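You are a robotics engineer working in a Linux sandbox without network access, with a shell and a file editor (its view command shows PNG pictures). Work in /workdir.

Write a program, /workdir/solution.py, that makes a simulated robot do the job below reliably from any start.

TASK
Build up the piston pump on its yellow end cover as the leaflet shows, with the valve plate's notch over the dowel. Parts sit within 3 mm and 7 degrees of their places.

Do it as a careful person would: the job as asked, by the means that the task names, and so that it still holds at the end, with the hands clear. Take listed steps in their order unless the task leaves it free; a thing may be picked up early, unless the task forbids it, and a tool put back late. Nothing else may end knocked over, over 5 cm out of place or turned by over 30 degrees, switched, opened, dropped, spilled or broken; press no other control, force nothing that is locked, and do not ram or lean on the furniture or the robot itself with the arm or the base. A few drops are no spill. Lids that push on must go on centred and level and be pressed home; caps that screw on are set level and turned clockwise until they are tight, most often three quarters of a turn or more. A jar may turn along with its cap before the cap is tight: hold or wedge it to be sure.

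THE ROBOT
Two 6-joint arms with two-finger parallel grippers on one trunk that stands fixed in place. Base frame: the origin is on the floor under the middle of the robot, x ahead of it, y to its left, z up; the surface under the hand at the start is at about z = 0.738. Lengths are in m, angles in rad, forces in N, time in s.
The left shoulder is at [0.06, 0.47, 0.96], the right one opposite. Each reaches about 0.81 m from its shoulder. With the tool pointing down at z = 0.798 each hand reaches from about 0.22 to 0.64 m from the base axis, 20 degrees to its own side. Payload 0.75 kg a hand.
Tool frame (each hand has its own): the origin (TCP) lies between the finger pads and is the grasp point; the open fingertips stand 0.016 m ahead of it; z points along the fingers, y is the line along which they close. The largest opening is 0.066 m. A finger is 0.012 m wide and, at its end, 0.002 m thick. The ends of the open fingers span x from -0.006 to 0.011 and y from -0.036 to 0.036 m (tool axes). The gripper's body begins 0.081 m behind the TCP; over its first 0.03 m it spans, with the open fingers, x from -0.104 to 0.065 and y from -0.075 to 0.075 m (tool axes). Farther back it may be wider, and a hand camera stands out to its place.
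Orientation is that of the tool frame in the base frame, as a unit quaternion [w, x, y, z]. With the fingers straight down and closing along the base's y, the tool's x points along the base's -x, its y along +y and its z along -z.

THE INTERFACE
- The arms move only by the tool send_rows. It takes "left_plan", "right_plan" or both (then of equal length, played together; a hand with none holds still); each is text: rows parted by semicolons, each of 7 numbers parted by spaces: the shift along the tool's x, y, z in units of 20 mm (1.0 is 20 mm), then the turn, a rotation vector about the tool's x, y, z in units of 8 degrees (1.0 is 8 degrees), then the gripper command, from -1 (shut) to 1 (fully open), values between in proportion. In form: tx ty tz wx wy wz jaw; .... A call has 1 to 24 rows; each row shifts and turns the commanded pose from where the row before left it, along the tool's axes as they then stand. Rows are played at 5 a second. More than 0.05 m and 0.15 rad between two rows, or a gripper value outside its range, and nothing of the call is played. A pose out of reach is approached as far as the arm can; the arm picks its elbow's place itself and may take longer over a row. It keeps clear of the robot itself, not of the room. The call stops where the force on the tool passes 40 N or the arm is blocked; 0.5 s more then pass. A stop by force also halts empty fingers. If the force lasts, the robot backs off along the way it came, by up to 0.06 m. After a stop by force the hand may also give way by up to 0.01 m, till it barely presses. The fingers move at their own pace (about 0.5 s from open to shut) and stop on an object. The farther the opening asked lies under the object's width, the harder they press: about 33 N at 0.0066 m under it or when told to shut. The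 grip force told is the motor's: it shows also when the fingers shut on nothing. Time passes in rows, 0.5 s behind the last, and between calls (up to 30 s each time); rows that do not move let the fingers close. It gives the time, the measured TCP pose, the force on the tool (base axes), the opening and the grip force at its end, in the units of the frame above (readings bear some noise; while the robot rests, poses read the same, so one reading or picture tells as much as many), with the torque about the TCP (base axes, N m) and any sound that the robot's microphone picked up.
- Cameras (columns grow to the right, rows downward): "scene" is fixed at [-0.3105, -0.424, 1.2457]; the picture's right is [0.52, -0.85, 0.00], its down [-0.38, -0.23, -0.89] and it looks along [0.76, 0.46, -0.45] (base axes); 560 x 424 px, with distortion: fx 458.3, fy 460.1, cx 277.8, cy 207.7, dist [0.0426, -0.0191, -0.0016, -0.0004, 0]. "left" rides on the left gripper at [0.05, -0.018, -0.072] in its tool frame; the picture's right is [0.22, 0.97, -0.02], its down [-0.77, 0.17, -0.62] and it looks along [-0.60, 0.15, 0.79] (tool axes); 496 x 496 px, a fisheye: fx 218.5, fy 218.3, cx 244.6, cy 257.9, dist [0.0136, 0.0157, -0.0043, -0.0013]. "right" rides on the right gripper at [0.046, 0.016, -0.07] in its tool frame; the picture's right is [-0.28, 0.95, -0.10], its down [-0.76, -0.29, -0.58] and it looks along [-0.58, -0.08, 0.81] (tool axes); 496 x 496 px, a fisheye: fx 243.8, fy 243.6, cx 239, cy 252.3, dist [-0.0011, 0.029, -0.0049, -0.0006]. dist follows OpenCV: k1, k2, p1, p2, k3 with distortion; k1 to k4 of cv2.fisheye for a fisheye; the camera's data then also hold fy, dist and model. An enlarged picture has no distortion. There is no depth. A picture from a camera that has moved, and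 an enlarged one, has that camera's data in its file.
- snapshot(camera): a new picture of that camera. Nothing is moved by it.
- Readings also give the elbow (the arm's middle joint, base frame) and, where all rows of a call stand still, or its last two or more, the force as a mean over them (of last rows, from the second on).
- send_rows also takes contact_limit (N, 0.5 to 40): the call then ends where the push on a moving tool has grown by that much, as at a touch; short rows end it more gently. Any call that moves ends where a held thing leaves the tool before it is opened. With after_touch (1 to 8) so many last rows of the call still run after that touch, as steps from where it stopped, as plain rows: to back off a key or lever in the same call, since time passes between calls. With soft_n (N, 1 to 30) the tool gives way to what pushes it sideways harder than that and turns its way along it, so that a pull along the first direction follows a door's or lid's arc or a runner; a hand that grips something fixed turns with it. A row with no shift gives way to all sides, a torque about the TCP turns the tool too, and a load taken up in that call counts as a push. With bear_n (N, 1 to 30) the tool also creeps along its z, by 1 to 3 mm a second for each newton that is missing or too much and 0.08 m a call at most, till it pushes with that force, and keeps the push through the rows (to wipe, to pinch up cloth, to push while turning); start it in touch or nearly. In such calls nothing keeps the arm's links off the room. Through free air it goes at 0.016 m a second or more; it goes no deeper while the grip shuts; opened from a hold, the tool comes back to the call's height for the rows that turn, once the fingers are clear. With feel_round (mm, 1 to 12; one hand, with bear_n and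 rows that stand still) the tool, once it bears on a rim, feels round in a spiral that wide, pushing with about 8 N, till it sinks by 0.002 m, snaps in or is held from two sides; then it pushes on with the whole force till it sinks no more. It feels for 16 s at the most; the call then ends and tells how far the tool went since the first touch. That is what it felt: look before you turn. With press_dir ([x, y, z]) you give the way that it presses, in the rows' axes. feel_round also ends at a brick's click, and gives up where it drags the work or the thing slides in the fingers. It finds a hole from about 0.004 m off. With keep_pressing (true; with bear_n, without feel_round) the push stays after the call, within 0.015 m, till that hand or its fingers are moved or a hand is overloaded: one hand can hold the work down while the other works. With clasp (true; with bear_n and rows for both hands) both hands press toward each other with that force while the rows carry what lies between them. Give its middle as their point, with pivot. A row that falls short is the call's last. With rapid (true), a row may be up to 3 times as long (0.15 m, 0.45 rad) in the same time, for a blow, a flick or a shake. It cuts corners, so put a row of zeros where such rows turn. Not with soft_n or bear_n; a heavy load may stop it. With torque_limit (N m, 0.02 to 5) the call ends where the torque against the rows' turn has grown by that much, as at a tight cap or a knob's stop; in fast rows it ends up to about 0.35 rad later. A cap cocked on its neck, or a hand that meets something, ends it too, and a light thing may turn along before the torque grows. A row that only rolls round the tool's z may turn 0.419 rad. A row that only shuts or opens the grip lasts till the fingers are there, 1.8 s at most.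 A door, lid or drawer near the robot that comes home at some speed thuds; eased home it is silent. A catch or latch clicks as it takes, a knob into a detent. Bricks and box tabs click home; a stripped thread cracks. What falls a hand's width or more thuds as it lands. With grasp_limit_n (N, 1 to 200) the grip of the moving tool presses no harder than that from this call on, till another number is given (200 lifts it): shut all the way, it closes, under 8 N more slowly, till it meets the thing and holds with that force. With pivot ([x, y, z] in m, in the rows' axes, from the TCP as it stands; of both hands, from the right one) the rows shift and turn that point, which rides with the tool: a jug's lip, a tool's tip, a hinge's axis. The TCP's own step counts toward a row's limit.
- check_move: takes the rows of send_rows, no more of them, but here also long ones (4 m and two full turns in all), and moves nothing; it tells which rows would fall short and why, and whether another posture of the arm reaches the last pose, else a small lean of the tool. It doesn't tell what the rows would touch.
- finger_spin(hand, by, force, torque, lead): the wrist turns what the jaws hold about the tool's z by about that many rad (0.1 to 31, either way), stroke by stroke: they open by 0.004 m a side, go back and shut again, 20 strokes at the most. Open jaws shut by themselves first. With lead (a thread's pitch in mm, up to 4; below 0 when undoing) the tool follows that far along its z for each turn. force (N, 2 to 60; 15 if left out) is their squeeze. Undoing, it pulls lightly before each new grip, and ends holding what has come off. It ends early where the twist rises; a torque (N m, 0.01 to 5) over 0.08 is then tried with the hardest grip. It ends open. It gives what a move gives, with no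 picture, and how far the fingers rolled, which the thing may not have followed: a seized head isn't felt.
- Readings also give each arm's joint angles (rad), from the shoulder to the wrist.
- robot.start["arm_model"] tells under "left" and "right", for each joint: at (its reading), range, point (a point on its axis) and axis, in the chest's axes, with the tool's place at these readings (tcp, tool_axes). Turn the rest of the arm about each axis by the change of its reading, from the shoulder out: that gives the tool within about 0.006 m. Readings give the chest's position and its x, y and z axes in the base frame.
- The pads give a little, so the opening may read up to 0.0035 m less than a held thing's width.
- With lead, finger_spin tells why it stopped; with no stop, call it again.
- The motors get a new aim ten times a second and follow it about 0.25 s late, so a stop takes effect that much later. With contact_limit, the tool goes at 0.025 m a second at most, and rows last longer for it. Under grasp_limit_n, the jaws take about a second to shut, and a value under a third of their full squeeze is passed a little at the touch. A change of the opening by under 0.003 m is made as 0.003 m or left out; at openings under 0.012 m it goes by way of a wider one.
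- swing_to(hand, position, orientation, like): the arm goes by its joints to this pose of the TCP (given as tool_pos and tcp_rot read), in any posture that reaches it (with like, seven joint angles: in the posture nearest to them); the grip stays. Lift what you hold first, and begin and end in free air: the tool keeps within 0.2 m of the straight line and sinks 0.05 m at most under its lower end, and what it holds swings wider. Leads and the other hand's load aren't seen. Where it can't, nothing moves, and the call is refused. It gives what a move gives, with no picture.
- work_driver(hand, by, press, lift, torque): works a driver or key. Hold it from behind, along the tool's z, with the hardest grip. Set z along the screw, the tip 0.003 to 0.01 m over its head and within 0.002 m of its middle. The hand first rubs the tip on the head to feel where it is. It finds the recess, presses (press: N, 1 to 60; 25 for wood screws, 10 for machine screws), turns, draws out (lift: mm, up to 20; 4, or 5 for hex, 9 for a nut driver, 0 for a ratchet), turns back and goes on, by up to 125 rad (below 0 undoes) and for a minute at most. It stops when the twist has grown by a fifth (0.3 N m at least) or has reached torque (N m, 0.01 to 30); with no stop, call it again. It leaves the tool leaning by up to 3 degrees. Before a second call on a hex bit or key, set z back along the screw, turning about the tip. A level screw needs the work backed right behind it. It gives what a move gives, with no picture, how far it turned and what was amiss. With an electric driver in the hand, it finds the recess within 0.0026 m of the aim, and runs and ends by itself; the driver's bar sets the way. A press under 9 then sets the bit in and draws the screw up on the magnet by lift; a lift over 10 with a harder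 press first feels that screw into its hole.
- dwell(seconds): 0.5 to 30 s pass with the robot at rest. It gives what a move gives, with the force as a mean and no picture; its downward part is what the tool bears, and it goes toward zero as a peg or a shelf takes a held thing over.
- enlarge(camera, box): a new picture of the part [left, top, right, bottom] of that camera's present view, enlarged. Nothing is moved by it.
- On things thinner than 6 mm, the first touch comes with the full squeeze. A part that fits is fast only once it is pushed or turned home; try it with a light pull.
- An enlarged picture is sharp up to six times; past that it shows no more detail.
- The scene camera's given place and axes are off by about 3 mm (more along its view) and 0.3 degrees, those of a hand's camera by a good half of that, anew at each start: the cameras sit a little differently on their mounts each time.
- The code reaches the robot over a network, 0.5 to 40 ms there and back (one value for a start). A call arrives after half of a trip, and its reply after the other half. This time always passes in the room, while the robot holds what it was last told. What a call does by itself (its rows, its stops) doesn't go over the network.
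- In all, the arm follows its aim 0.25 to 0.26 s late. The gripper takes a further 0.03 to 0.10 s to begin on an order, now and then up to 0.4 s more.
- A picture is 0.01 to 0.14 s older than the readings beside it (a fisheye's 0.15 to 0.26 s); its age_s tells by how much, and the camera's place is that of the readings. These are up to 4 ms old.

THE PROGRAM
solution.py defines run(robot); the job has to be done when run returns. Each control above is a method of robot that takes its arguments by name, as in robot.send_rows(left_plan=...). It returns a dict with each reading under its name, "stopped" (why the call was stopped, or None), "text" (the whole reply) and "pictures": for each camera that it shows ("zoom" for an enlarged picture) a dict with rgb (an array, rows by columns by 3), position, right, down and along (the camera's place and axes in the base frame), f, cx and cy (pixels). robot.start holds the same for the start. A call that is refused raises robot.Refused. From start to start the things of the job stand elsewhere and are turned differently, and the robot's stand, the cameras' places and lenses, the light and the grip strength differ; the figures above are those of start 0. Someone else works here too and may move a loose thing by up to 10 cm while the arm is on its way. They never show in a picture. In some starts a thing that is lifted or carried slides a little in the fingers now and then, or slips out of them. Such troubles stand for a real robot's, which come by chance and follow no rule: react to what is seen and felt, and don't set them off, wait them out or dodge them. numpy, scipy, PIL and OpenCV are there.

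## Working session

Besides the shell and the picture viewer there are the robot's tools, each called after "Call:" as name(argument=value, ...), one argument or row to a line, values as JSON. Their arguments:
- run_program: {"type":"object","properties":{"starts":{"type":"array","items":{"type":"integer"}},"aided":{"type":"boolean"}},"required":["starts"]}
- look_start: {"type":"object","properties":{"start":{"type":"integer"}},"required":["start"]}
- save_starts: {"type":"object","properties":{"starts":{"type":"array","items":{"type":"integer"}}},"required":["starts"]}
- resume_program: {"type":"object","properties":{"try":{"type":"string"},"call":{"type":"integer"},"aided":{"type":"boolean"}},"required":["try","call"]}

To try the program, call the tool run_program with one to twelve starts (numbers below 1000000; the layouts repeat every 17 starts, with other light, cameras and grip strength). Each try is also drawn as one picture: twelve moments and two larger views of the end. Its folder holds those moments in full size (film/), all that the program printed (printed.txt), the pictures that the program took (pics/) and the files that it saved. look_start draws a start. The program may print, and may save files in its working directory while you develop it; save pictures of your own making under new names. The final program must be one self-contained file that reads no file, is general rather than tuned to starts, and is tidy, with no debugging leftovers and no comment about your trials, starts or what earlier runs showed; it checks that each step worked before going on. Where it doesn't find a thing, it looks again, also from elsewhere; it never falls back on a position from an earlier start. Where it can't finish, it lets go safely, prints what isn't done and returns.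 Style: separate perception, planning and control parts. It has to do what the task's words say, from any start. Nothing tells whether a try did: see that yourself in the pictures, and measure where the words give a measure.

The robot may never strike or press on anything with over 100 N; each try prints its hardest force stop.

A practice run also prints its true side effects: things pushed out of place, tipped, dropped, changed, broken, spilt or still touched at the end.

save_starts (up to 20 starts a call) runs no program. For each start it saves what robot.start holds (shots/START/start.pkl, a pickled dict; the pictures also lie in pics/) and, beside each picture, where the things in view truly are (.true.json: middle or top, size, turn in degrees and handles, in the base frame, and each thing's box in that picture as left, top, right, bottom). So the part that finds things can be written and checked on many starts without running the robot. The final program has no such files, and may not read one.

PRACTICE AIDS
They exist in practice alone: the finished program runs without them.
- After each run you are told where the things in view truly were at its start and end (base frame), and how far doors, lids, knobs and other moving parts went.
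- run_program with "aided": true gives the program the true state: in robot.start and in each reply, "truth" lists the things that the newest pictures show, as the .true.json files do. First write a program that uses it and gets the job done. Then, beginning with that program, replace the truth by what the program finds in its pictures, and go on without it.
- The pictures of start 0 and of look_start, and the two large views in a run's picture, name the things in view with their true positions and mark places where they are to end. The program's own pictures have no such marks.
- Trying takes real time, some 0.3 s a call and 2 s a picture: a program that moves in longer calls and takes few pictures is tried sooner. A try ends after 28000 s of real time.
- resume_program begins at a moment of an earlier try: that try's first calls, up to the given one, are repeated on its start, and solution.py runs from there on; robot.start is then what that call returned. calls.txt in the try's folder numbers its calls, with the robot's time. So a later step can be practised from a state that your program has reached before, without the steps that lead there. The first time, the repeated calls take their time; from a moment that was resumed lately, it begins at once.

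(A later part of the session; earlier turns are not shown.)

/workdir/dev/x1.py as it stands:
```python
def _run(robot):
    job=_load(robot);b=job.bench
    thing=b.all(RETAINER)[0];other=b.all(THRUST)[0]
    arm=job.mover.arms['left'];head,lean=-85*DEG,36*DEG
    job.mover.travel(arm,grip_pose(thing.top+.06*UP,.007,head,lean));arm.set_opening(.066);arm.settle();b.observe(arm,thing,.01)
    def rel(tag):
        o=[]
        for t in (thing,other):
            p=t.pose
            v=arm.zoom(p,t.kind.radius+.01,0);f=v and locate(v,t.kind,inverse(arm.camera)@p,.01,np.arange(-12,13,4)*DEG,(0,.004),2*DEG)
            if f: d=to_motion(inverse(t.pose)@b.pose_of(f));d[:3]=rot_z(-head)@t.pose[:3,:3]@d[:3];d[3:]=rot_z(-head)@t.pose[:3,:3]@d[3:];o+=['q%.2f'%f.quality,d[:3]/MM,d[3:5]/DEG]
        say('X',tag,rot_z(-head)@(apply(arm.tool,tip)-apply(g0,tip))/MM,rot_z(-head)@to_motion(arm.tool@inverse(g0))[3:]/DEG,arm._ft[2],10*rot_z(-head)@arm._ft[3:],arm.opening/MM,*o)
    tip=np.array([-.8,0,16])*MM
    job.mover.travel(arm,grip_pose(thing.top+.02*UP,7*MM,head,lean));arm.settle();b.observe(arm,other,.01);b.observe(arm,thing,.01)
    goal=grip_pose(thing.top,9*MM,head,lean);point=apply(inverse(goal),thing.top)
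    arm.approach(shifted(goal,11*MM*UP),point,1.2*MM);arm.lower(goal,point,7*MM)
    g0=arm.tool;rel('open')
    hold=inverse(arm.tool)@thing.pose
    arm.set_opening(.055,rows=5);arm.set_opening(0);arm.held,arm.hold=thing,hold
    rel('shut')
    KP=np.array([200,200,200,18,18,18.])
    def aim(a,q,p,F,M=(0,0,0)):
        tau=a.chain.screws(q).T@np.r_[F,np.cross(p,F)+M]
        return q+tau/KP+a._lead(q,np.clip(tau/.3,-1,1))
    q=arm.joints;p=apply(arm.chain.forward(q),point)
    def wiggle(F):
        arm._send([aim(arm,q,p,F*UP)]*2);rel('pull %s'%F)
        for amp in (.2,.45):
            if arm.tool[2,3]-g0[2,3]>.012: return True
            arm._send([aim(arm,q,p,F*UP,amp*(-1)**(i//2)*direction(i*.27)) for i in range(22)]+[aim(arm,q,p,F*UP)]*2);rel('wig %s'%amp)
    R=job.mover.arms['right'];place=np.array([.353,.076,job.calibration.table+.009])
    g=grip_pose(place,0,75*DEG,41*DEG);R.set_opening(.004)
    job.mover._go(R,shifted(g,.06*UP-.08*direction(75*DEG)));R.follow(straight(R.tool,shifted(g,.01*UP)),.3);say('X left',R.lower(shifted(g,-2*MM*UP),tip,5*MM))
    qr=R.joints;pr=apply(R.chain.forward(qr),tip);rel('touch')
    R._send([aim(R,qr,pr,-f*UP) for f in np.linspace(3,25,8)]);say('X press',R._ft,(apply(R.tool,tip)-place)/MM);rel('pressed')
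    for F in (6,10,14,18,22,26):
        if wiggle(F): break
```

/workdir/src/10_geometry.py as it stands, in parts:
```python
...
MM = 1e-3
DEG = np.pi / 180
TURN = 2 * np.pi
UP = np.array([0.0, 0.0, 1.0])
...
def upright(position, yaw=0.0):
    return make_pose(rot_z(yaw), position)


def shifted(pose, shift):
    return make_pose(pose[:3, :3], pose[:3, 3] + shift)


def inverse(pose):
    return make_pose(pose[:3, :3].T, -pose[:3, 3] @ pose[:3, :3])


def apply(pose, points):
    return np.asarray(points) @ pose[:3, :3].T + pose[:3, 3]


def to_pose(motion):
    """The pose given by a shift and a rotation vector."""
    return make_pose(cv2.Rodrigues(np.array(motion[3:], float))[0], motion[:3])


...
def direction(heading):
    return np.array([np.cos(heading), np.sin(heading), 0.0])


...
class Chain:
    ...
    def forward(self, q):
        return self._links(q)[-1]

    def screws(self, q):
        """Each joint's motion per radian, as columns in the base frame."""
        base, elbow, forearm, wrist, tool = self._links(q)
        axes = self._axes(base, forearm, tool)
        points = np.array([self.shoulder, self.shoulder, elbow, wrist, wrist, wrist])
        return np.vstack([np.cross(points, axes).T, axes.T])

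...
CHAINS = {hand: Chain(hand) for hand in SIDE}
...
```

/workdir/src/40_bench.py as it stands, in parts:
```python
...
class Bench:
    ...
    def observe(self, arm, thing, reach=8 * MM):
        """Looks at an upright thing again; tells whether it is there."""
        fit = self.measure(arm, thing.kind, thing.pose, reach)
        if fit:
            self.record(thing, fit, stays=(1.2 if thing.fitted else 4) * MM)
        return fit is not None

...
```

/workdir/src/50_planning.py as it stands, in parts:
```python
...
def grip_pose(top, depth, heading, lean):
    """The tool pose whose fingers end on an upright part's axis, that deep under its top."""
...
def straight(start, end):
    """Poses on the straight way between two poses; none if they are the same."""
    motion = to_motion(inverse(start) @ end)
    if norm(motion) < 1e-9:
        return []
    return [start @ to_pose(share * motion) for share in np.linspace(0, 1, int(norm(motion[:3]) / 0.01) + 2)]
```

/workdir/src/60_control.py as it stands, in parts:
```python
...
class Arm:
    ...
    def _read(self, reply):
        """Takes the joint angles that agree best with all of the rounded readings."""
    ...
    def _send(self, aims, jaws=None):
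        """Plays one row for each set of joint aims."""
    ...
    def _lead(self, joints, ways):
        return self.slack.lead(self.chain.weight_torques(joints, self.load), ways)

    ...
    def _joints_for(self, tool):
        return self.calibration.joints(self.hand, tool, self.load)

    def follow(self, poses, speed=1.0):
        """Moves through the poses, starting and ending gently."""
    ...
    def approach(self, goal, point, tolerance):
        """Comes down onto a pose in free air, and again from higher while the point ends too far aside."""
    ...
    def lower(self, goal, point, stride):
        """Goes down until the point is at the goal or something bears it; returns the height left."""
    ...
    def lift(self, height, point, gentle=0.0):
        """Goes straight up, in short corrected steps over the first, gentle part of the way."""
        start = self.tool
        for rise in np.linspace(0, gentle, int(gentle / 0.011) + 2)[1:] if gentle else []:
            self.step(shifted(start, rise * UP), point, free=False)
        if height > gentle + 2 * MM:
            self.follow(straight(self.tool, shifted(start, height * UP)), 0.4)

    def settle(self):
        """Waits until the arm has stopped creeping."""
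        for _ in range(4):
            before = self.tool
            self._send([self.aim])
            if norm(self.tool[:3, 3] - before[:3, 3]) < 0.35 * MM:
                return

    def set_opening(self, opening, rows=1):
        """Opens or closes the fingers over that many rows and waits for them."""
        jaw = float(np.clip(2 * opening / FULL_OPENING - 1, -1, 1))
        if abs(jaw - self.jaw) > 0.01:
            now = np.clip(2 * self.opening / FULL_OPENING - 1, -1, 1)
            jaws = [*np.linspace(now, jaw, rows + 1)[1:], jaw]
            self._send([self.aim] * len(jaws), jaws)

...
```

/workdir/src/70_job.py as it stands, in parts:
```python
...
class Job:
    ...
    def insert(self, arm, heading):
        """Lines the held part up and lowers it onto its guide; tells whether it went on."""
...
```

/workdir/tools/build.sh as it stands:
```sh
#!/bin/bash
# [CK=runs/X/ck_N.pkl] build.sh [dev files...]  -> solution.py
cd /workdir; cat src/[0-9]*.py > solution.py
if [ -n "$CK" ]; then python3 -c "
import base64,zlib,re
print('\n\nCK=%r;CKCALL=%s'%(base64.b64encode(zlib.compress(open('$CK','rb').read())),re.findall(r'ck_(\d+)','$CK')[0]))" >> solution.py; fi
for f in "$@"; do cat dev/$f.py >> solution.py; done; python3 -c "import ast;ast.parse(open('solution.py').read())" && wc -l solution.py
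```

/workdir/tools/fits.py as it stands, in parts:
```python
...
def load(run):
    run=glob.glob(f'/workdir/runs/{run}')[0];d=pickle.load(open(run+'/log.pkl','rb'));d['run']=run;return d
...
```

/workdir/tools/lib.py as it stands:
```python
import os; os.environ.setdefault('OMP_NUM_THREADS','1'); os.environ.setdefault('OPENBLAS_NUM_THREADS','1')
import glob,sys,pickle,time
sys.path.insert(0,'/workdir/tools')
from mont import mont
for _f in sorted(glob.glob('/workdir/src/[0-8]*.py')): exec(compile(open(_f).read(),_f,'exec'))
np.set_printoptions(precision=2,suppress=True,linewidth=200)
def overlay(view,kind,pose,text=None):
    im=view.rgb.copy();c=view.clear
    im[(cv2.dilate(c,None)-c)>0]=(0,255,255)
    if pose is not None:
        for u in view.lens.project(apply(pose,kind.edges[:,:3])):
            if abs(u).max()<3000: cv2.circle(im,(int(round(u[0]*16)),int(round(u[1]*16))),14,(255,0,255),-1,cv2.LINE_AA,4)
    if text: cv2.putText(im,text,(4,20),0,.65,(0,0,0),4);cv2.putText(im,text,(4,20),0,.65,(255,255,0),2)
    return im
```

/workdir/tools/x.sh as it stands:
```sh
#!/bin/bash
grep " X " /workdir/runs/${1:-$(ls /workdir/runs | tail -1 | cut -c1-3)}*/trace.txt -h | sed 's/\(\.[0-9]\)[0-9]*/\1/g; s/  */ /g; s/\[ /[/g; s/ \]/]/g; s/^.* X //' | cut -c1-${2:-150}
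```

```bash
cd /workdir && cat > /tmp/a.py <<'E'
import sys;sys.path.insert(0,'/workdir/tools')
from fits import *
for run,h in (('027*','left'),('027*','right'),('024*','right'),('026*','right')):
    d=load(run);S=[e for e in d['log'] if e['t']=='send' and e['hand']==h]
    for e in S[-4:] if run[2]!='4' else S[-22::5]:
        C=CHAINS[h];p=C.forward(e['joints'])[:3,3];F,M=e['ft'][:3],e['ft'][3:]
        tau=-C.screws(e['joints']).T@np.r_[F,M+np.cross(p,F)]
        print(h[0],e['call'],(e['aim']-e['joints'])*1e3,tau)
E
python3 /tmp/a.py | sed 's/  */ /g'
```

```text
l 463 [-2.25 12.59 -7.41 -5.93 -6.81 7.6 ] [-0.25 0.54 -0.61 0.22 -0.36 0.1 ]
l 464 [-2.25 12.59 -7.41 -5.93 -6.81 7.6 ] [-0.42 -0.16 -1.23 0.34 -0.39 0.1 ]
l 481 [ -1.03 -26.02 -15.83 21.76 6.18 -13.29] [ 0.12 -8.35 -3.74 0.85 1.42 -0.05]
l 484 [ 1.78 -25.46 -14.4 23.99 -2.48 -6.59] [ 0.43 -6.8 -3.81 0.98 1.07 0.05]
r 473 [-1.54 11.69 7.61 -0.71 -1.52 2.35] [-0.6 3.39 1.39 -0.23 -0.21 -0.08]
r 474 [-0.31 16.88 6.01 9.41 -3.72 -7.29] [-0.37 3.79 1.23 -0.19 -0.2 -0.06]
r 475 [ -0.42 19.74 9.19 18.24 -4.73 -17.09] [-0.32 5.54 1.47 -0.18 -0.39 -0.03]
r 478 [ 6.1 82.11 61.38 5.1 18.04 -19.56] [-0.08 19.37 11.37 -1.14 1.21 0. ]
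r 460 [ 6.43 2.14 1.22 8.39 -5.51 -3.36] [ 0.2 0.38 -1. 0.1 -0.83 0.01]
r 469 [ 3.06 2.28 17.54 9.41 -16.86 -5.75] [-0.79 2.86 -0.37 -0.14 -1.1 -0.01]
r 480 [ -6.17 10.38 17.56 7.19 -4.76 -30.41] [-1.05 2.76 0.23 -0.49 -0.5 -0.42]
r 489 [ 2.56 10.61 19.32 17.16 -1.34 10.08] [-1.01 4.94 1.36 0.45 -0.25 0.5 ]
r 500 [ 4.33 15.47 26.48 19.78 -9.07 -0.67] [-0.76 5.5 1.14 0.27 -0.76 0.38]
r 490 [ -0.07 -0.47 0.44 15.61 -5.67 -10.08] [-0.28 0.75 -0.72 -0.03 -0.43 -0.08]
r 491 [-0.54 -1.53 0.42 10.36 -3.68 1.97] [-1.33 0.15 -1.24 0.09 -0.74 0.04]
r 492 [ 4.09 -0.12 16.7 5.67 -4.77 -3.87] [-0.22 1.36 1.15 -0.13 0.01 -0.03]
r 495 [ 6.96 113.11 83.9 -5.62 23.7 -6.42] [ 0.95 23.57 14.68 -1.31 2.09 -0.06]
```

```bash
cd /workdir && python3 - <<'E'
s=open('dev/x1.py').read()
s=s.replace("[200,200,200,18,18,18.]","[210,210,200,65,70,20.]").replace("np.linspace(3,25,8)","np.linspace(3,20,8)").replace("(6,10,14,18,22,26)","(6,10,14,18,22,26,30,35)").replace("(.2,.45)","(.4,)")
s=s.replace("amp*(-1)**(i//2)*direction(i*.27)","amp*np.sin(i*TURN/5)*direction(i*.15)").replace("arm._ft[2],10*","arm._ft[2],job.mover.arms['right']._ft[2],10*")
open('dev/x1.py','w').write(s)
E
CK=runs/018_start2/ck_444.pkl tools/build.sh hooks resume x1
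```

```text
1920 solution.py
```

Call:
resume_program(
  try="018_start2",
  call=444,
)

```text
start 2: the program ran to its end; ended at 603 s after 83 calls; force stops 0; side effects: us pump board is still touched; picture: runs/028_start2/film.png
truly, at the start (base frame, m): valve plate middle [0.36, 0.288, 0.764], turned 90.0 degrees; cylinder barrel middle [0.432, 0.316, 0.773], turned -5.0 degrees; barrel spring middle [0.604, 0.11, 0.748], turned 55.0 degrees; ball guide middle [0.366, -0.057, 0.75], turned 84.0 degrees; retainer plate middle [0.379, 0.113, 0.763], turned -82.0 degrees; drive shaft middle [0.505, -0.367, 0.811], turned -65.0 degrees; thrust plate middle [0.369, 0.201, 0.765], turned -172.0 degrees; pump piston middle [0.543, -0.187, 0.77], turned 102.0 degrees; pump piston middle [0.355, -0.375, 0.77], turned -61.0 degrees; pump piston middle [0.376, -0.282, 0.77], turned 104.0 degrees; pump piston middle [0.412, -0.46, 0.77], turned -44.0 degrees; pump piston middle [0.588, -0.105, 0.77], turned 4.0 degrees; pump piston middle [0.486, -0.183, 0.77], turned -44.0 degrees; pump piston middle [0.563, -0.237, 0.77], turned 58.0 degrees; pump end cover middle [0.491, -0.069, 0.761], turned -140.0 degrees; parts board middle [0.417, 0.206, 0.753], turned -84.0 degrees
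truly, at the end (base frame, m): valve plate middle [0.491, -0.068, 0.778], turned -141.0 degrees; cylinder barrel middle [0.491, -0.067, 0.804], turned -45.0 degrees; barrel spring middle [0.491, -0.068, 0.832], turned 28.0 degrees; ball guide middle [0.491, -0.067, 0.846], turned 74.0 degrees; retainer plate middle [0.387, 0.107, 0.765], turned -92.0 degrees; drive shaft middle [0.491, -0.067, 0.817], turned -34.0 degrees; thrust plate middle [0.383, 0.197, 0.765], turned -176.0 degrees; pump piston middle [0.543, -0.187, 0.77], turned 102.0 degrees; pump piston middle [0.355, -0.375, 0.77], turned -61.0 degrees; pump piston middle [0.376, -0.282, 0.77], turned 104.0 degrees; pump piston middle [0.412, -0.46, 0.77], turned -44.0 degrees; pump piston middle [0.588, -0.105, 0.77], turned 4.0 degrees; pump piston middle [0.486, -0.183, 0.77], turned -44.0 degrees; pump piston middle [0.563, -0.237, 0.77], turned 58.0 degrees; parts board middle [0.431, 0.198, 0.753], turned -88.0 degrees; pump end cover middle [0.491, -0.069, 0.761], turned -140.0 degrees
^^^^^^^^^^^^
  File "solution.py", line 1830, in f
    r=old(*a,**k)
  File "solution.py", line 1371, in _send
    raise Stopped(reply["stopped"] or "the arm cannot go there")
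<run_path>.Stopped: stopped in row 13 (left hand): the held thing left the tool; the commanded pose is now the measured one
```

```bash
cd /workdir && tools/x.sh
```

```text
open [0. 0. 0.] [0. 0. 0.] 1.1 -0.3 [0.4 0.3 0.2] 65.5 q1.0 [0.3 0.2 0.1] [0.2 0.8] q0.9 [0.3 0.2 0.4] [-0.1 -0.1]
shut [0.4 -0.5 0.1] [-0.2 -0.1 -0.0] 2.3 -0.3 [0.1 0.5 -1.2] 56.5 q1.0 [0.5 0.3 0.3] [0.0 0.8] q0.9 [0.5 0.2 0.5] [-0.1 -0.1]
left 0.0
touch [0.4 -0.5 0.1] [-0.2 -0.1 -0.0] 2.3 10.6 [0.1 0.5 -1.2] 56.5 q0.9 [0.4 0.7 0.2] [-0.0 0.8] q0.9 [0.5 0.5 0.4] [-0.2 -0.1]
press [-0.7 -2.3 26.2 0.1 -0.1 -0.1] [0.9 3.7 1.6]
pressed [0.4 -0.5 0.1] [-0.2 -0.1 -0.0] 2.3 26.2 [0.1 0.5 -1.2] 56.5 q1.0 [0.2 0.9 0.4] [1.1 -0.0] q0.9 [0.3 0.7 0.4] [-0.1 -0.1]
pull 6 [0.3 -0.1 0.0] [-0.4 -0.0 -0.0] -13.2 26.2 [0.2 0.5 1.9] 56.5 q1.0 [0.3 0.8 0.1] [1.2 -0.0] q0.9 [0.5 0.6 0.1] [-0.2 -0.2]
wig 0.4 [0.8 0.5 0.6] [0.2 -0.1 -0.8] -15.5 26.2 [-0.9 1.3 -0.2] 56.5 q1.0 [0.4 1.3 0.3] [1.4 -0.1] q0.9 [0.5 1.9 0.1] [-0.1 -0.1]
pull 10 [0.8 0.3 0.6] [0.2 -0.2 -0.8] -16.9 26.2 [-0.7 1.7 -1.3] 56.5 q1.0 [0.3 1.3 0.3] [1.2 0.1] q0.9 [0.4 1.9 0.1] [-0.3 -0.1]
wig 0.4 [1.0 0.7 0.9] [0.3 -0.3 -1.] -17.3 26.2 [-0.4 1.6 -2.] 56.5 q1.0 [0.9 1.5 0.5] [0.8 0.3] q0.9 [1.0 2.4 0.2] [-0.2 -0.1]
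pull 14 [1.1 0.6 1.1] [0.1 -0.2 -0.8] -19.9 26.2 [1.1 1.7 -0.9] 56.5 q0.9 [0.9 1.5 0.2] [-0.0 0.8] q0.9 [1.0 2.3 0.0] [-0.2 -0.1]
wig 0.4 [0.9 0.5 1.0] [-0.0 -0.2 -0.7] -17.6 26.2 [0.4 1.1 -2.4] 56.5 q1.0 [0.7 1.6 0.9] [1.1 -0.1] q0.9 [0.8 2.3 0.3] [-0.3 -0.1]
pull 18 [1.1 0.8 1.3] [0.2 -0.3 -0.9] -23.3 26.2 [-0.8 2.4 -2.7] 56.5 q1.0 [1.0 1.8 0.8] [1.2 -0.1] q0.9 [1.1 2.8 0.1] [-0.0 -0.1]
wig 0.4 [2.2 1.3 2.4] [-0.1 -0.6 -0.5] -19.1 26.2 [-1.6 1.7 -2.8] 56.5 q0.9 [1.8 2.6 0.8] [0.9 0.1] q0.9 [1.9 3.9 0.2] [-0.1 -0.3]
pull 22 [2.2 1.4 2.5] [-0.2 -0.5 -0.5] -23.3 26.2 [0.6 1.5 -1.1] 56.5 q0.9 [1.8 2.4 0.7] [0.9 0.1] q0.9 [1.8 3.7 -0.0] [-0.2 -0.2]
wig 0.4 [2.8 2.1 3.2] [-0.2 -0.7 -0.5] -21.6 26.2 [0.2 1.6 -2.] 56.5 q1.0 [2.1 2.9 1.1] [0.7 0.3] q0.9 [2.1 4.5 0.3] [-0.0 -0.2]
pull 26 [3.2 2.4 3.7] [-0.1 -0.9 -0.7] -25.3 26.2 [0.3 2.7 -2.1] 56.5 q1.0 [2.2 3.2 1.2] [1.0 -0.1] q0.9 [2.3 5.2 0.3] [-0.0 -0.2]
wig 0.4 [3.9 2.8 4.5] [-0.0 -1.0 -0.7] -24.9 26.2 [-0.1 1.4 -2.4] 56.5 q1.0 [2.9 4.1 1.1] [1.0 -0.1] q0.9 [3.0 6.7 0.0] [-0.0 -0.2]
pull 30 [5.2 3.9 5.6] [-0.2 -1.4 -0.3] -26.9 26.2 [-0.5 2.2 -1.2] 56.5 q1.0 [4.1 4.9 1.7] [1.0 -0.4] q1.0 [3.8 8.6 0.0] [-0.1 -0.3]
wig 0.4 [6.0 4.8 6.7] [-0.1 -1.6 -0.3] -25.9 26.2 [-2.1 1.5 -2.8] 57.0 q0.9 [4.5 5.8 1.0] [-0.4 1.3] q0.9 [4.4 10.5 -0.2] [0.0 -0.0]
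pull 35 [6.3 5.0 6.9] [-0.4 -1.6 0.0] -30.6 26.2 [-0.0 1.5 0.5] 57.0 q1.0 [4.3 5.6 1.2] [1.0 0.1] q0.9 [4.3 10.5 -0.1] [0.0 -0.1]
```

```bash
cd /workdir && cp dev/x1.py dev/x_twohand.py && python3 - <<'E'
s=open('dev/x1.py').read()
s=s[:s.index("    goal=grip_pose(thing.top,9*MM")].replace("-85*DEG,36*DEG","-75*DEG,30*DEG").replace("arm._ft[2],job.mover.arms['right']._ft[2],10*","arm._ft[2],10*").replace("(0,.004)","(0,.004,.009)")
open('dev/x1base.py','w').write(s)
s+='''    for lim in (2,4,7):
        goal=grip_pose(thing.top,11.5*MM,head,lean);point=apply(inverse(goal),thing.top)
        arm.approach(shifted(goal,11*MM*UP),point,1.2*MM);arm.lower(goal,point,7*MM)
        g0=arm.tool;rel('open %s'%lim)
        arm._read(robot.send_rows(left_plan='0 0 0 0 0 0 -1',grasp_limit_n=lim));arm.jaw=-1;arm.settle();arm.settle()
        rel('shut')
        last=0
        for h in (2,4,6,8):
            arm.follow(straight(shifted(g0,last*MM*UP),shifted(g0,h*MM*UP)),.01);arm.settle();rel(h);last=h
        arm.set_opening(.066);arm.lift(.015,point);arm.settle();b.observe(arm,other,.01);b.observe(arm,thing,.01)
'''
open('dev/x1.py','w').write(s)
E
CK=runs/018_start2/ck_444.pkl tools/build.sh hooks resume x1
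```

```text
1907 solution.py
```

Call:
resume_program(
  try="018_start2",
  call=444,
)

```text
start 2: the program ran to its end; ended at 596 s after 114 calls; force stops 0; side effects: none; picture: runs/029_start2/film.png
truly, at the start (base frame, m): valve plate middle [0.36, 0.288, 0.764], turned 90.0 degrees; cylinder barrel middle [0.432, 0.316, 0.773], turned -5.0 degrees; barrel spring middle [0.604, 0.11, 0.748], turned 55.0 degrees; ball guide middle [0.366, -0.057, 0.75], turned 84.0 degrees; retainer plate middle [0.379, 0.113, 0.763], turned -82.0 degrees; drive shaft middle [0.505, -0.367, 0.811], turned -65.0 degrees; thrust plate middle [0.369, 0.201, 0.765], turned -172.0 degrees; pump piston middle [0.543, -0.187, 0.77], turned 102.0 degrees; pump piston middle [0.355, -0.375, 0.77], turned -61.0 degrees; pump piston middle [0.376, -0.282, 0.77], turned 104.0 degrees; pump piston middle [0.412, -0.46, 0.77], turned -44.0 degrees; pump piston middle [0.588, -0.105, 0.77], turned 4.0 degrees; pump piston middle [0.486, -0.183, 0.77], turned -44.0 degrees; pump piston middle [0.563, -0.237, 0.77], turned 58.0 degrees; pump end cover middle [0.491, -0.069, 0.761], turned -140.0 degrees; parts board middle [0.417, 0.206, 0.753], turned -84.0 degrees
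truly, at the end (base frame, m): valve plate middle [0.491, -0.068, 0.778], turned -141.0 degrees; cylinder barrel middle [0.491, -0.067, 0.804], turned -45.0 degrees; barrel spring middle [0.491, -0.068, 0.832], turned 28.0 degrees; ball guide middle [0.491, -0.067, 0.846], turned 74.0 degrees; retainer plate middle [0.377, 0.117, 0.763], turned -84.0 degrees; drive shaft middle [0.491, -0.067, 0.817], turned -34.0 degrees; thrust plate middle [0.367, 0.204, 0.765], turned -171.0 degrees; pump piston middle [0.543, -0.187, 0.77], turned 102.0 degrees; pump piston middle [0.355, -0.375, 0.77], turned -61.0 degrees; pump piston middle [0.376, -0.282, 0.77], turned 104.0 degrees; pump piston middle [0.412, -0.46, 0.77], turned -44.0 degrees; pump piston middle [0.588, -0.105, 0.77], turned 4.0 degrees; pump piston middle [0.486, -0.183, 0.77], turned -44.0 degrees; pump piston middle [0.563, -0.237, 0.77], turned 58.0 degrees; parts board middle [0.415, 0.21, 0.753], turned -84.0 degrees; pump end cover middle [0.491, -0.069, 0.761], turned -140.0 degrees
```

```bash
cd /workdir && tools/x.sh
```

```text
open 2 [0. 0. 0.] [0. 0. 0.] 2.4 [-0.3 0.5 0.2] 65.5 q1.0 [0.1 -0.0 0.7] [2.0 0.3] q0.9 [-0.1 -0.1 0.0] [0.2 0.2]
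shut [0.2 1.8 -0.0] [0.2 -0.1 0.2] 1.6 [-1.0 0.4 -0.9] 57.7 q0.9 [0.6 1.3 0.4] [0.6 0.9] q0.9 [0.1 0.8 0.3] [0.2 0.2]
2 [-0.3 1.3 -0.2] [-0.0 0.1 0.3] -3.4 [-0.9 0.6 -0.9] 57.7 q0.9 [0.1 1.2 0.3] [0.5 0.9] q0.9 [-0.3 0.7 0.2] [0.1 0.2]
4 [-1.2 0.3 0.6] [0.0 0.4 -0.1] -3.9 [0.5 -0.0 -0.2] 57.7 q0.9 [-1.0 0.0 0.7] [1.9 0.3] q0.9 [-1.3 -0.1 0.0] [0.2 0.2]
6 [-1.1 -0.2 2.9] [-0.2 0.4 -0.1] -2.2 [0.6 -0.3 0.6] 57.7 q1.0 [-0.7 -0.5 0.3] [0.8 1.0] q0.9 [-1.1 -0.6 -0.0] [0.1 0.1]
8 [-1.2 0.4 4.4] [-0.1 0.4 0.1] -2.4 [0.8 -0.4 0.6] 57.7 q0.9 [-0.5 0.3 0.7] [1.2 1.0] q0.9 [-0.9 0.0 0.1] [0.1 0.2]
open 4 [0. 0. 0.] [0. 0. 0.] 3.1 [-0.4 0.1 -0.3] 65.9 q1.0 [-0.2 0.2 0.5] [1.8 0.5] q0.9 [-0.4 0.0 -0.0] [0.1 0.1]
shut [0.1 1.6 0.0] [0.0 -0.1 0.0] 2.6 [0.7 0.0 0.4] 57.7 q0.9 [0.1 0.2 0.2] [0.5 1.3] q0.9 [-0.1 -0.0 -0.0] [0.1 0.2]
2 [-0.1 1.6 0.3] [-0.0 0.0 0.1] -4.1 [-0.2 0.3 -1.] 57.7 q0.9 [-0.2 0.2 0.2] [0.9 0.3] q0.9 [-0.4 0.0 0.0] [0.1 0.3]
4 [-0.4 0.7 1.9] [0.0 0.0 -0.2] -2.5 [0.3 0.5 0.] 57.7 q0.9 [-0.7 -0.5 0.1] [0.7 1.2] q0.9 [-0.9 -0.5 -0.1] [0.1 0.1]
6 [-1.0 -0.1 2.7] [-0.3 0.2 -0.0] -3.6 [0.0 0.5 -0.2] 57.7 q0.9 [-0.9 -1.3 0.0] [0.7 0.8] q0.8 [-1.7 -1.3 -0.7] [0.9 0.3]
8 [-0.6 0.6 4.8] [-0.2 0.0 0.1] -3.3 [0.5 0.2 0.] 57.7 q0.9 [-0.6 -0.4 0.3] [0.7 1.2] q0.9 [-0.8 -0.5 -0.0] [0.1 0.1]
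open 7 [0. 0. 0.] [0. 0. 0.] 3.6 [-0.3 -0.0 -0.1] 65.9 q1.0 [-0.0 0.1 0.5] [1.7 0.4] q0.9 [-0.1 -0.0 -0.0] [0.1 0.2]
shut [0.7 0.8 0.1] [0.3 -0.2 0.0] 2.2 [-0.8 0.4 -0.3] 57.3 q1.0 [-0.1 1.0 0.4] [1.4 -0.1] q0.9 [-0.2 0.6 0.1] [0.1 0.3]
2 [-0.3 0.0 0.0] [0.0 0.3 0.] -5.2 [-0.2 -0.2 -0.6] 57.3 q0.9 [-0.8 0.4 0.8] [1.7 0.1] q0.9 [-0.9 0.0 0.2] [0.1 0.2]
4 [-1.0 -0.1 0.1] [-0.1 0.5 -0.0] -3.3 [0.6 -0.3 0.] 57.3 q0.9 [-1.8 0.3 0.0] [0.7 0.4] q0.9 [-1.9 0.1 -0.0] [0.1 0.2]
6 [-0.4 -0.0 2.2] [-0.1 0.3 0.0] -4.2 [0.3 0.3 -0.3] 57.3 q1.0 [-0.9 0.4 2.3] [0.3 0.7] q0.8 [-0.5 0.0 1.6] [0.0 0.4]
8 [-2.2 -1.0 2.8] [-0.4 0.7 -0.3] -6.0 [0.4 0.0 0.4] 57.3 q1.0 [-2.6 -0.4 2.2] [0.6 -0.0] q0.9 [-2.2 -0.5 1.3] [0.0 0.4]
```

```bash
cd /workdir && python3 - <<'E'
s=open('dev/x1base.py').read().replace("-75*DEG,30*DEG","0*DEG,25*DEG")
s+='''    for n in range(8):
        goal=grip_pose(thing.top,9*MM,head,lean);point=apply(inverse(goal),thing.top)
        arm.approach(shifted(goal,11*MM*UP),point,1.6*MM);arm.lower(goal,point,7*MM)
        g0=arm.tool;rel('open %s'%n)
        arm.set_opening(.055,rows=3);arm.set_opening(0);c=upright(thing.top-3*MM*UP,head)
        def at(h,rx=0,ry=0): return c@to_pose([0,0,h*MM,rx*DEG,ry*DEG,0])@inverse(c)@g0
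        P=[g0]+[at(5,a) for a in (5,5,0,-3,-3,0)*7]+[at(5)]
        Q=[arm._joints_for(p) for p in P];up=np.sign(arm._joints_for(at(5))-Q[0])*[0,1,0,0,0,0]
        arm._send([q+arm._lead(q,up) for q in Q[1:]]);rel('rocked')
        arm.lower(g0,point,3*MM)
        arm.set_opening(.066);arm.lift(.015,point);arm.settle();b.observe(arm,other,.02);b.observe(arm,thing,.02)
'''
open('dev/x1.py','w').write(s)
E
CK=runs/018_start2/ck_444.pkl tools/build.sh hooks resume x1
```

```text
1908 solution.py
```

Call:
resume_program(
  try="018_start2",
  call=444,
)

```text
start 2: the program ran to its end; ended at 532 s after 25 calls; force stops 0; side effects: none; picture: runs/030_start2/film.png
truly, at the start (base frame, m): valve plate middle [0.36, 0.288, 0.764], turned 90.0 degrees; cylinder barrel middle [0.432, 0.316, 0.773], turned -5.0 degrees; barrel spring middle [0.604, 0.11, 0.748], turned 55.0 degrees; ball guide middle [0.366, -0.057, 0.75], turned 84.0 degrees; retainer plate middle [0.379, 0.113, 0.763], turned -82.0 degrees; drive shaft middle [0.505, -0.367, 0.811], turned -65.0 degrees; thrust plate middle [0.369, 0.201, 0.765], turned -172.0 degrees; pump piston middle [0.543, -0.187, 0.77], turned 102.0 degrees; pump piston middle [0.355, -0.375, 0.77], turned -61.0 degrees; pump piston middle [0.376, -0.282, 0.77], turned 104.0 degrees; pump piston middle [0.412, -0.46, 0.77], turned -44.0 degrees; pump piston middle [0.588, -0.105, 0.77], turned 4.0 degrees; pump piston middle [0.486, -0.183, 0.77], turned -44.0 degrees; pump piston middle [0.563, -0.237, 0.77], turned 58.0 degrees; pump end cover middle [0.491, -0.069, 0.761], turned -140.0 degrees; parts board middle [0.417, 0.206, 0.753], turned -84.0 degrees
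truly, at the end (base frame, m): valve plate middle [0.491, -0.068, 0.778], turned -141.0 degrees; cylinder barrel middle [0.491, -0.067, 0.804], turned -45.0 degrees; barrel spring middle [0.491, -0.068, 0.832], turned 28.0 degrees; ball guide middle [0.491, -0.067, 0.846], turned 74.0 degrees; retainer plate middle [0.384, 0.123, 0.763], turned -81.0 degrees; drive shaft middle [0.491, -0.067, 0.817], turned -34.0 degrees; thrust plate middle [0.369, 0.21, 0.765], turned -168.0 degrees; pump piston middle [0.543, -0.187, 0.77], turned 102.0 degrees; pump piston middle [0.355, -0.375, 0.77], turned -61.0 degrees; pump piston middle [0.376, -0.282, 0.77], turned 104.0 degrees; pump piston middle [0.412, -0.46, 0.77], turned -44.0 degrees; pump piston middle [0.588, -0.105, 0.77], turned 4.0 degrees; pump piston middle [0.486, -0.183, 0.77], turned -44.0 degrees; pump piston middle [0.563, -0.237, 0.77], turned 58.0 degrees; parts board middle [0.417, 0.218, 0.753], turned -81.0 degrees; pump end cover middle [0.491, -0.069, 0.761], turned -140.0 degrees
^^^^^^^^^^^^
  File "solution.py", line 1830, in f
    r=old(*a,**k)
  File "solution.py", line 1371, in _send
    raise Stopped(reply["stopped"] or "the arm cannot go there")
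<run_path>.Stopped: stopped in row 21 (left hand): the held thing left the tool; the commanded pose is now the measured one
```

```bash
cd /workdir && tools/x.sh
```

```text
open 0 [0. 0. 0.] [0. 0. 0.] 1.9 [0.5 0.6 0.] 65.5 q0.9 [-0.0 0.0 0.0] [0.9 -0.6] q0.9 [0.0 -1.4 1.8] [-1.0 1.0]
```

```bash
cd /workdir && python3 - <<'E'
s=open('dev/x1base.py').read().replace("-75*DEG,30*DEG","0*DEG,15*DEG").replace("2*DEG)","4*DEG)")
s+='''    for n in range(4):
        goal=grip_pose(thing.top,10*MM,head,lean);point=apply(inverse(goal),thing.top)
        arm.approach(shifted(goal,14*MM*UP),point,1.6*MM);arm.lower(goal,point,7*MM)
        g0=arm.tool;rel('open %s'%n)
        arm.set_opening(.055,rows=3);arm.set_opening(0);c=upright(thing.top-3*MM*UP,head)
        def at(h,rx=0,ry=0): return c@to_pose([0,0,h*MM,rx*DEG,ry*DEG,0])@inverse(c)@g0
        for a in (3,4,5,6,7):
            q=arm._joints_for(at(-4,-a));arm._send([q+arm._lead(q,np.array([0,1,0,0,0,0]))]*23);rel(a)
        arm.set_opening(.066);rel('opened');arm.follow(straight(arm.tool,shifted(g0,.018*UP)),.3);arm.settle();b.observe(arm,other,.02);b.observe(arm,thing,.02)
'''
open('dev/x1.py','w').write(s)
E
CK=runs/018_start2/ck_444.pkl tools/build.sh hooks resume x1
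```

```text
1906 solution.py
```

Call:
resume_program(
  try="018_start2",
  call=444,
)

```text
start 2: the program ran to its end; ended at 674 s after 138 calls; force stops 0; side effects: none; picture: runs/031_start2/film.png
truly, at the start (base frame, m): valve plate middle [0.36, 0.288, 0.764], turned 90.0 degrees; cylinder barrel middle [0.432, 0.316, 0.773], turned -5.0 degrees; barrel spring middle [0.604, 0.11, 0.748], turned 55.0 degrees; ball guide middle [0.366, -0.057, 0.75], turned 84.0 degrees; retainer plate middle [0.379, 0.113, 0.763], turned -82.0 degrees; drive shaft middle [0.505, -0.367, 0.811], turned -65.0 degrees; thrust plate middle [0.369, 0.201, 0.765], turned -172.0 degrees; pump piston middle [0.543, -0.187, 0.77], turned 102.0 degrees; pump piston middle [0.355, -0.375, 0.77], turned -61.0 degrees; pump piston middle [0.376, -0.282, 0.77], turned 104.0 degrees; pump piston middle [0.412, -0.46, 0.77], turned -44.0 degrees; pump piston middle [0.588, -0.105, 0.77], turned 4.0 degrees; pump piston middle [0.486, -0.183, 0.77], turned -44.0 degrees; pump piston middle [0.563, -0.237, 0.77], turned 58.0 degrees; pump end cover middle [0.491, -0.069, 0.761], turned -140.0 degrees; parts board middle [0.417, 0.206, 0.753], turned -84.0 degrees
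truly, at the end (base frame, m): valve plate middle [0.491, -0.068, 0.778], turned -141.0 degrees; cylinder barrel middle [0.491, -0.067, 0.804], turned -45.0 degrees; barrel spring middle [0.491, -0.068, 0.832], turned 28.0 degrees; ball guide middle [0.491, -0.067, 0.846], turned 74.0 degrees; retainer plate middle [0.389, 0.105, 0.765], turned -84.0 degrees; drive shaft middle [0.491, -0.067, 0.817], turned -34.0 degrees; thrust plate middle [0.377, 0.19, 0.765], turned -170.0 degrees; pump piston middle [0.543, -0.187, 0.77], turned 102.0 degrees; pump piston middle [0.355, -0.375, 0.77], turned -61.0 degrees; pump piston middle [0.376, -0.282, 0.77], turned 104.0 degrees; pump piston middle [0.412, -0.46, 0.77], turned -44.0 degrees; pump piston middle [0.588, -0.105, 0.77], turned 4.0 degrees; pump piston middle [0.486, -0.183, 0.77], turned -44.0 degrees; pump piston middle [0.563, -0.237, 0.77], turned 58.0 degrees; parts board middle [0.424, 0.196, 0.753], turned -82.0 degrees; pump end cover middle [0.491, -0.069, 0.761], turned -140.0 degrees
```

```bash
cd /workdir && tools/x.sh
```

```text
open 0 [0. 0. 0.] [0. 0. 0.] 0.7 [0.8 0.5 0.2] 65.5 q0.9 [-0.1 -0.1 0.1] [0.3 -0.0] q0.9 [0.6 -2.7 3.2] [-1.5 1.1]
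3 [1.9 -2.2 -1.0] [-2.6 -0.5 -0.0] 9.7 [3.5 0.3 -0.4] 57.0 q0.9 [1.1 -0.5 0.0] [-0.5 -0.1] q0.8 [1.6 -3.2 2.8] [-1.4 0.7]
4 [2.2 -2.5 -1.4] [-3.6 -0.3 -0.1] 9.2 [3.5 0. -0.5] 57.0 q0.9 [1.4 -0.8 0.2] [-0.6 -0.2] q0.9 [1.9 -3.4 3.0] [-1.3 0.9]
5 [2.4 -2.8 -1.7] [-4.2 -0.5 -0.1] 10.8 [4.5 0. 0.] 57.0 q0.9 [1.6 -1.0 0.3] [-0.0 -0.4] q0.9 [2.0 -3.4 3.] [-1.4 1.0]
6 [2.5 -3.1 -1.2] [-5.5 -0.3 -0.3] 9.6 [5.5 -0.3 -0.4] 57.0 q0.9 [2.0 -1.5 0.1] [-0.1 0.2] q0.8 [1.4 -1.8 -0.1] [0.8 0.3]
7 [2.8 -3.4 -0.4] [-6.8 -0.3 -0.5] 12.3 [6.5 0.3 -0.4] 57.0 q0.9 [2.1 -1.4 0.4] [-0.7 0.2] q0.5 [1.9 -6.7 3.3] [-3.7 -4.3]
opened [2.8 -5.9 0.4] [-7.2 -0.5 -0.7] 5.2 [1.9 -0.4 -0.6] 65.9 q0.9 [2.0 -1.0 0.4] [-0.6 0.2] q0.6 [1.5 -5.6 2.5] [-2.7 -3.7]
open 1 [0. 0. 0.] [0. 0. 0.] 1.7 [0.6 0.7 -0.1] 65.9 q0.9 [0.3 -0.1 0.7] [-0.9 -0.6] q0.9 [0.0 0.2 -0.7] [0.8 0.2]
3 [2.1 -1.6 -2.3] [-2.5 -0.4 -0.3] 9.2 [2. -0.3 0.3] 57.0 q0.9 [1.5 -0.7 0.3] [-1.9 -0.6] q0.8 [1.1 -0.6 -0.1] [0.4 0.4]
4 [2.3 -2.1 -2.4] [-3.5 -0.5 -0.1] 7.8 [1. -1.1 -1.] 57.0 q0.9 [1.9 -1.1 0.6] [-1.5 -0.5] q0.7 [1.3 -0.7 -0.3] [0.4 0.4]
5 [2.4 -2.6 -2.3] [-4.7 -0.0 -0.4] 9.0 [2.6 -0.9 -0.6] 57.0 q0.9 [2.0 -1.4 0.7] [-2.0 -0.6] q0.8 [2.4 -4.1 2.8] [-1.1 1.2]
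6 [3.3 -2.5 -1.2] [-5.9 -0.3 -0.1] 7.4 [1.3 0.2 -0.5] 57.0 q0.9 [2.1 -1.1 2.0] [-5.0 -0.9] q0.9 [2.5 -4.6 2.6] [-1.6 1.0]
7 [3.6 -3.0 -1.2] [-6.7 -0.4 -0.0] 9.7 [4. 0.3 0.8] 57.0 q0.9 [2.9 -1.0 2.8] [-6.3 -1.6] q0.8 [2.2 -3.1 0.2] [1.1 1.2]
opened [3.4 -6.0 -0.3] [-7.4 -0.7 -0.3] 8.5 [4.4 0.2 0.4] 65.9 q0.9 [2.6 -1.3 2.4] [-5.1 -1.6] q0.9 [1.9 -2.4 -0.4] [2.2 0.6]
open 2 [0. 0. 0.] [0. 0. 0.] 1.6 [0.5 0.7 -0.1] 65.9 q0.9 [-0. 0.6 0.5] [-4.4 -0.6] q0.6 [-0.3 -3.1 0.3] [2.3 -7.0]
3 [1.7 -2.3 -0.4] [-3.1 -0.4 -0.0] 9.1 [1.9 0.2 0.3] 57.0 q0.9 [1.3 -0.6 1.0] [-7.6 -0.3] q0.8 [1.5 -3.2 2.5] [-1.6 1.0]
4 [2.4 -3.4 -0.0] [-4.1 -0.5 -0.1] 9.2 [2.5 0.5 0.6] 57.0 q0.9 [2.3 -1.7 1.0] [-8.5 -0.5] q0.9 [2.3 -4.2 2.3] [-1.6 1.1]
5 [3.0 -3.7 -0.7] [-5.2 -0.7 -0.2] 9.5 [2.9 0. 0.4] 57.0 q0.9 [2.5 -1.8 0.9] [-8.3 -0.4] q0.9 [2.6 -5.2 3.3] [-1.5 2.3]
6 [3.3 -4.1 -0.7] [-6.3 -0.4 0.1] 6.5 [2.7 0. 0.3] 57.0 q0.9 [2.9 -1.8 1.1] [-9.2 -0.1] q0.8 [1.6 -1.7 -1.2] [0.4 0.5]
7 [3.3 -4.5 -0.9] [-7.1 -0.5 0.0] 8.6 [2.3 -0.2 0.1] 57.0 q0.9 [3.3 -2.0 1.2] [-9.4 -0.2] q0.8 [3.0 -4.7 2.5] [-1.8 1.2]
opened [3.3 -5.9 -0.8] [-7.4 -0.6 -0.0] 5.9 [2.3 0. 0.3] 65.9 q0.9 [2.7 -1.2 0.7] [-5.9 -0.0] q0.7 [2.1 -2.9 1.6] [1.6 4.3]
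open 3 [0. 0. 0.] [0. 0. 0.] 1.4 [-0.5 0. -0.3] 65.9 q0.9 [0.1 0.3 1.2] [-6.1 -0.3] q0.9 [0.9 -1.8 2.5] [-1.5 1.0]
3 [1.8 -0.8 0.2] [-2.7 -0.5 -0.0] 9.9 [3.5 -0.3 1.3] 56.5 q0.9 [2.2 -1.1 1.6] [-9.3 0.6] q0.8 [1.2 -0.4 -0.9] [0.4 0.4]
4 [2.3 -1.5 0.7] [-4.0 -0.4 -0.1] 9.0 [2.9 0.2 0.7] 56.5 q0.9 [2.7 -1.4 1.9] [-10.3 1.0] q0.9 [2.5 -3.5 2.3] [-1.5 0.9]
5 [2.6 -2.0 0.8] [-4.8 -0.6 -0.] 9.6 [3.4 0.3 0.6] 56.5 q0.9 [2.9 -1.7 2.0] [-11.0 0.7] q0.9 [2.6 -3.8 2.2] [-1.6 1.0]
6 [3.2 -2.4 1.4] [-6.1 -0.4 -0.2] 10.2 [2.8 -0.3 0.6] 56.5 q0.9 [3.2 -1.8 2.3] [-12.2 1.2] q0.8 [2.8 -5.1 3.6] [-1.7 2.2]
7 [3.7 -2.8 1.3] [-7.0 -0.6 -0.1] 9.7 [3.1 0.1 0.8] 56.5 q0.7 [3.8 -2.2 1.1] [-8.7 -0.] q0.8 [2.9 -4.5 2.0] [-0.9 1.6]
opened [2.4 -2.0 -1.5] [-6.9 -0.4 -0.0] 2.4 [0.8 -0.3 -0.6] 65.9 q0.9 [3.0 -2.1 1.0] [-6.1 0.9] q0.9 [2.8 -4.7 2.7] [-1.9 1.5]
```

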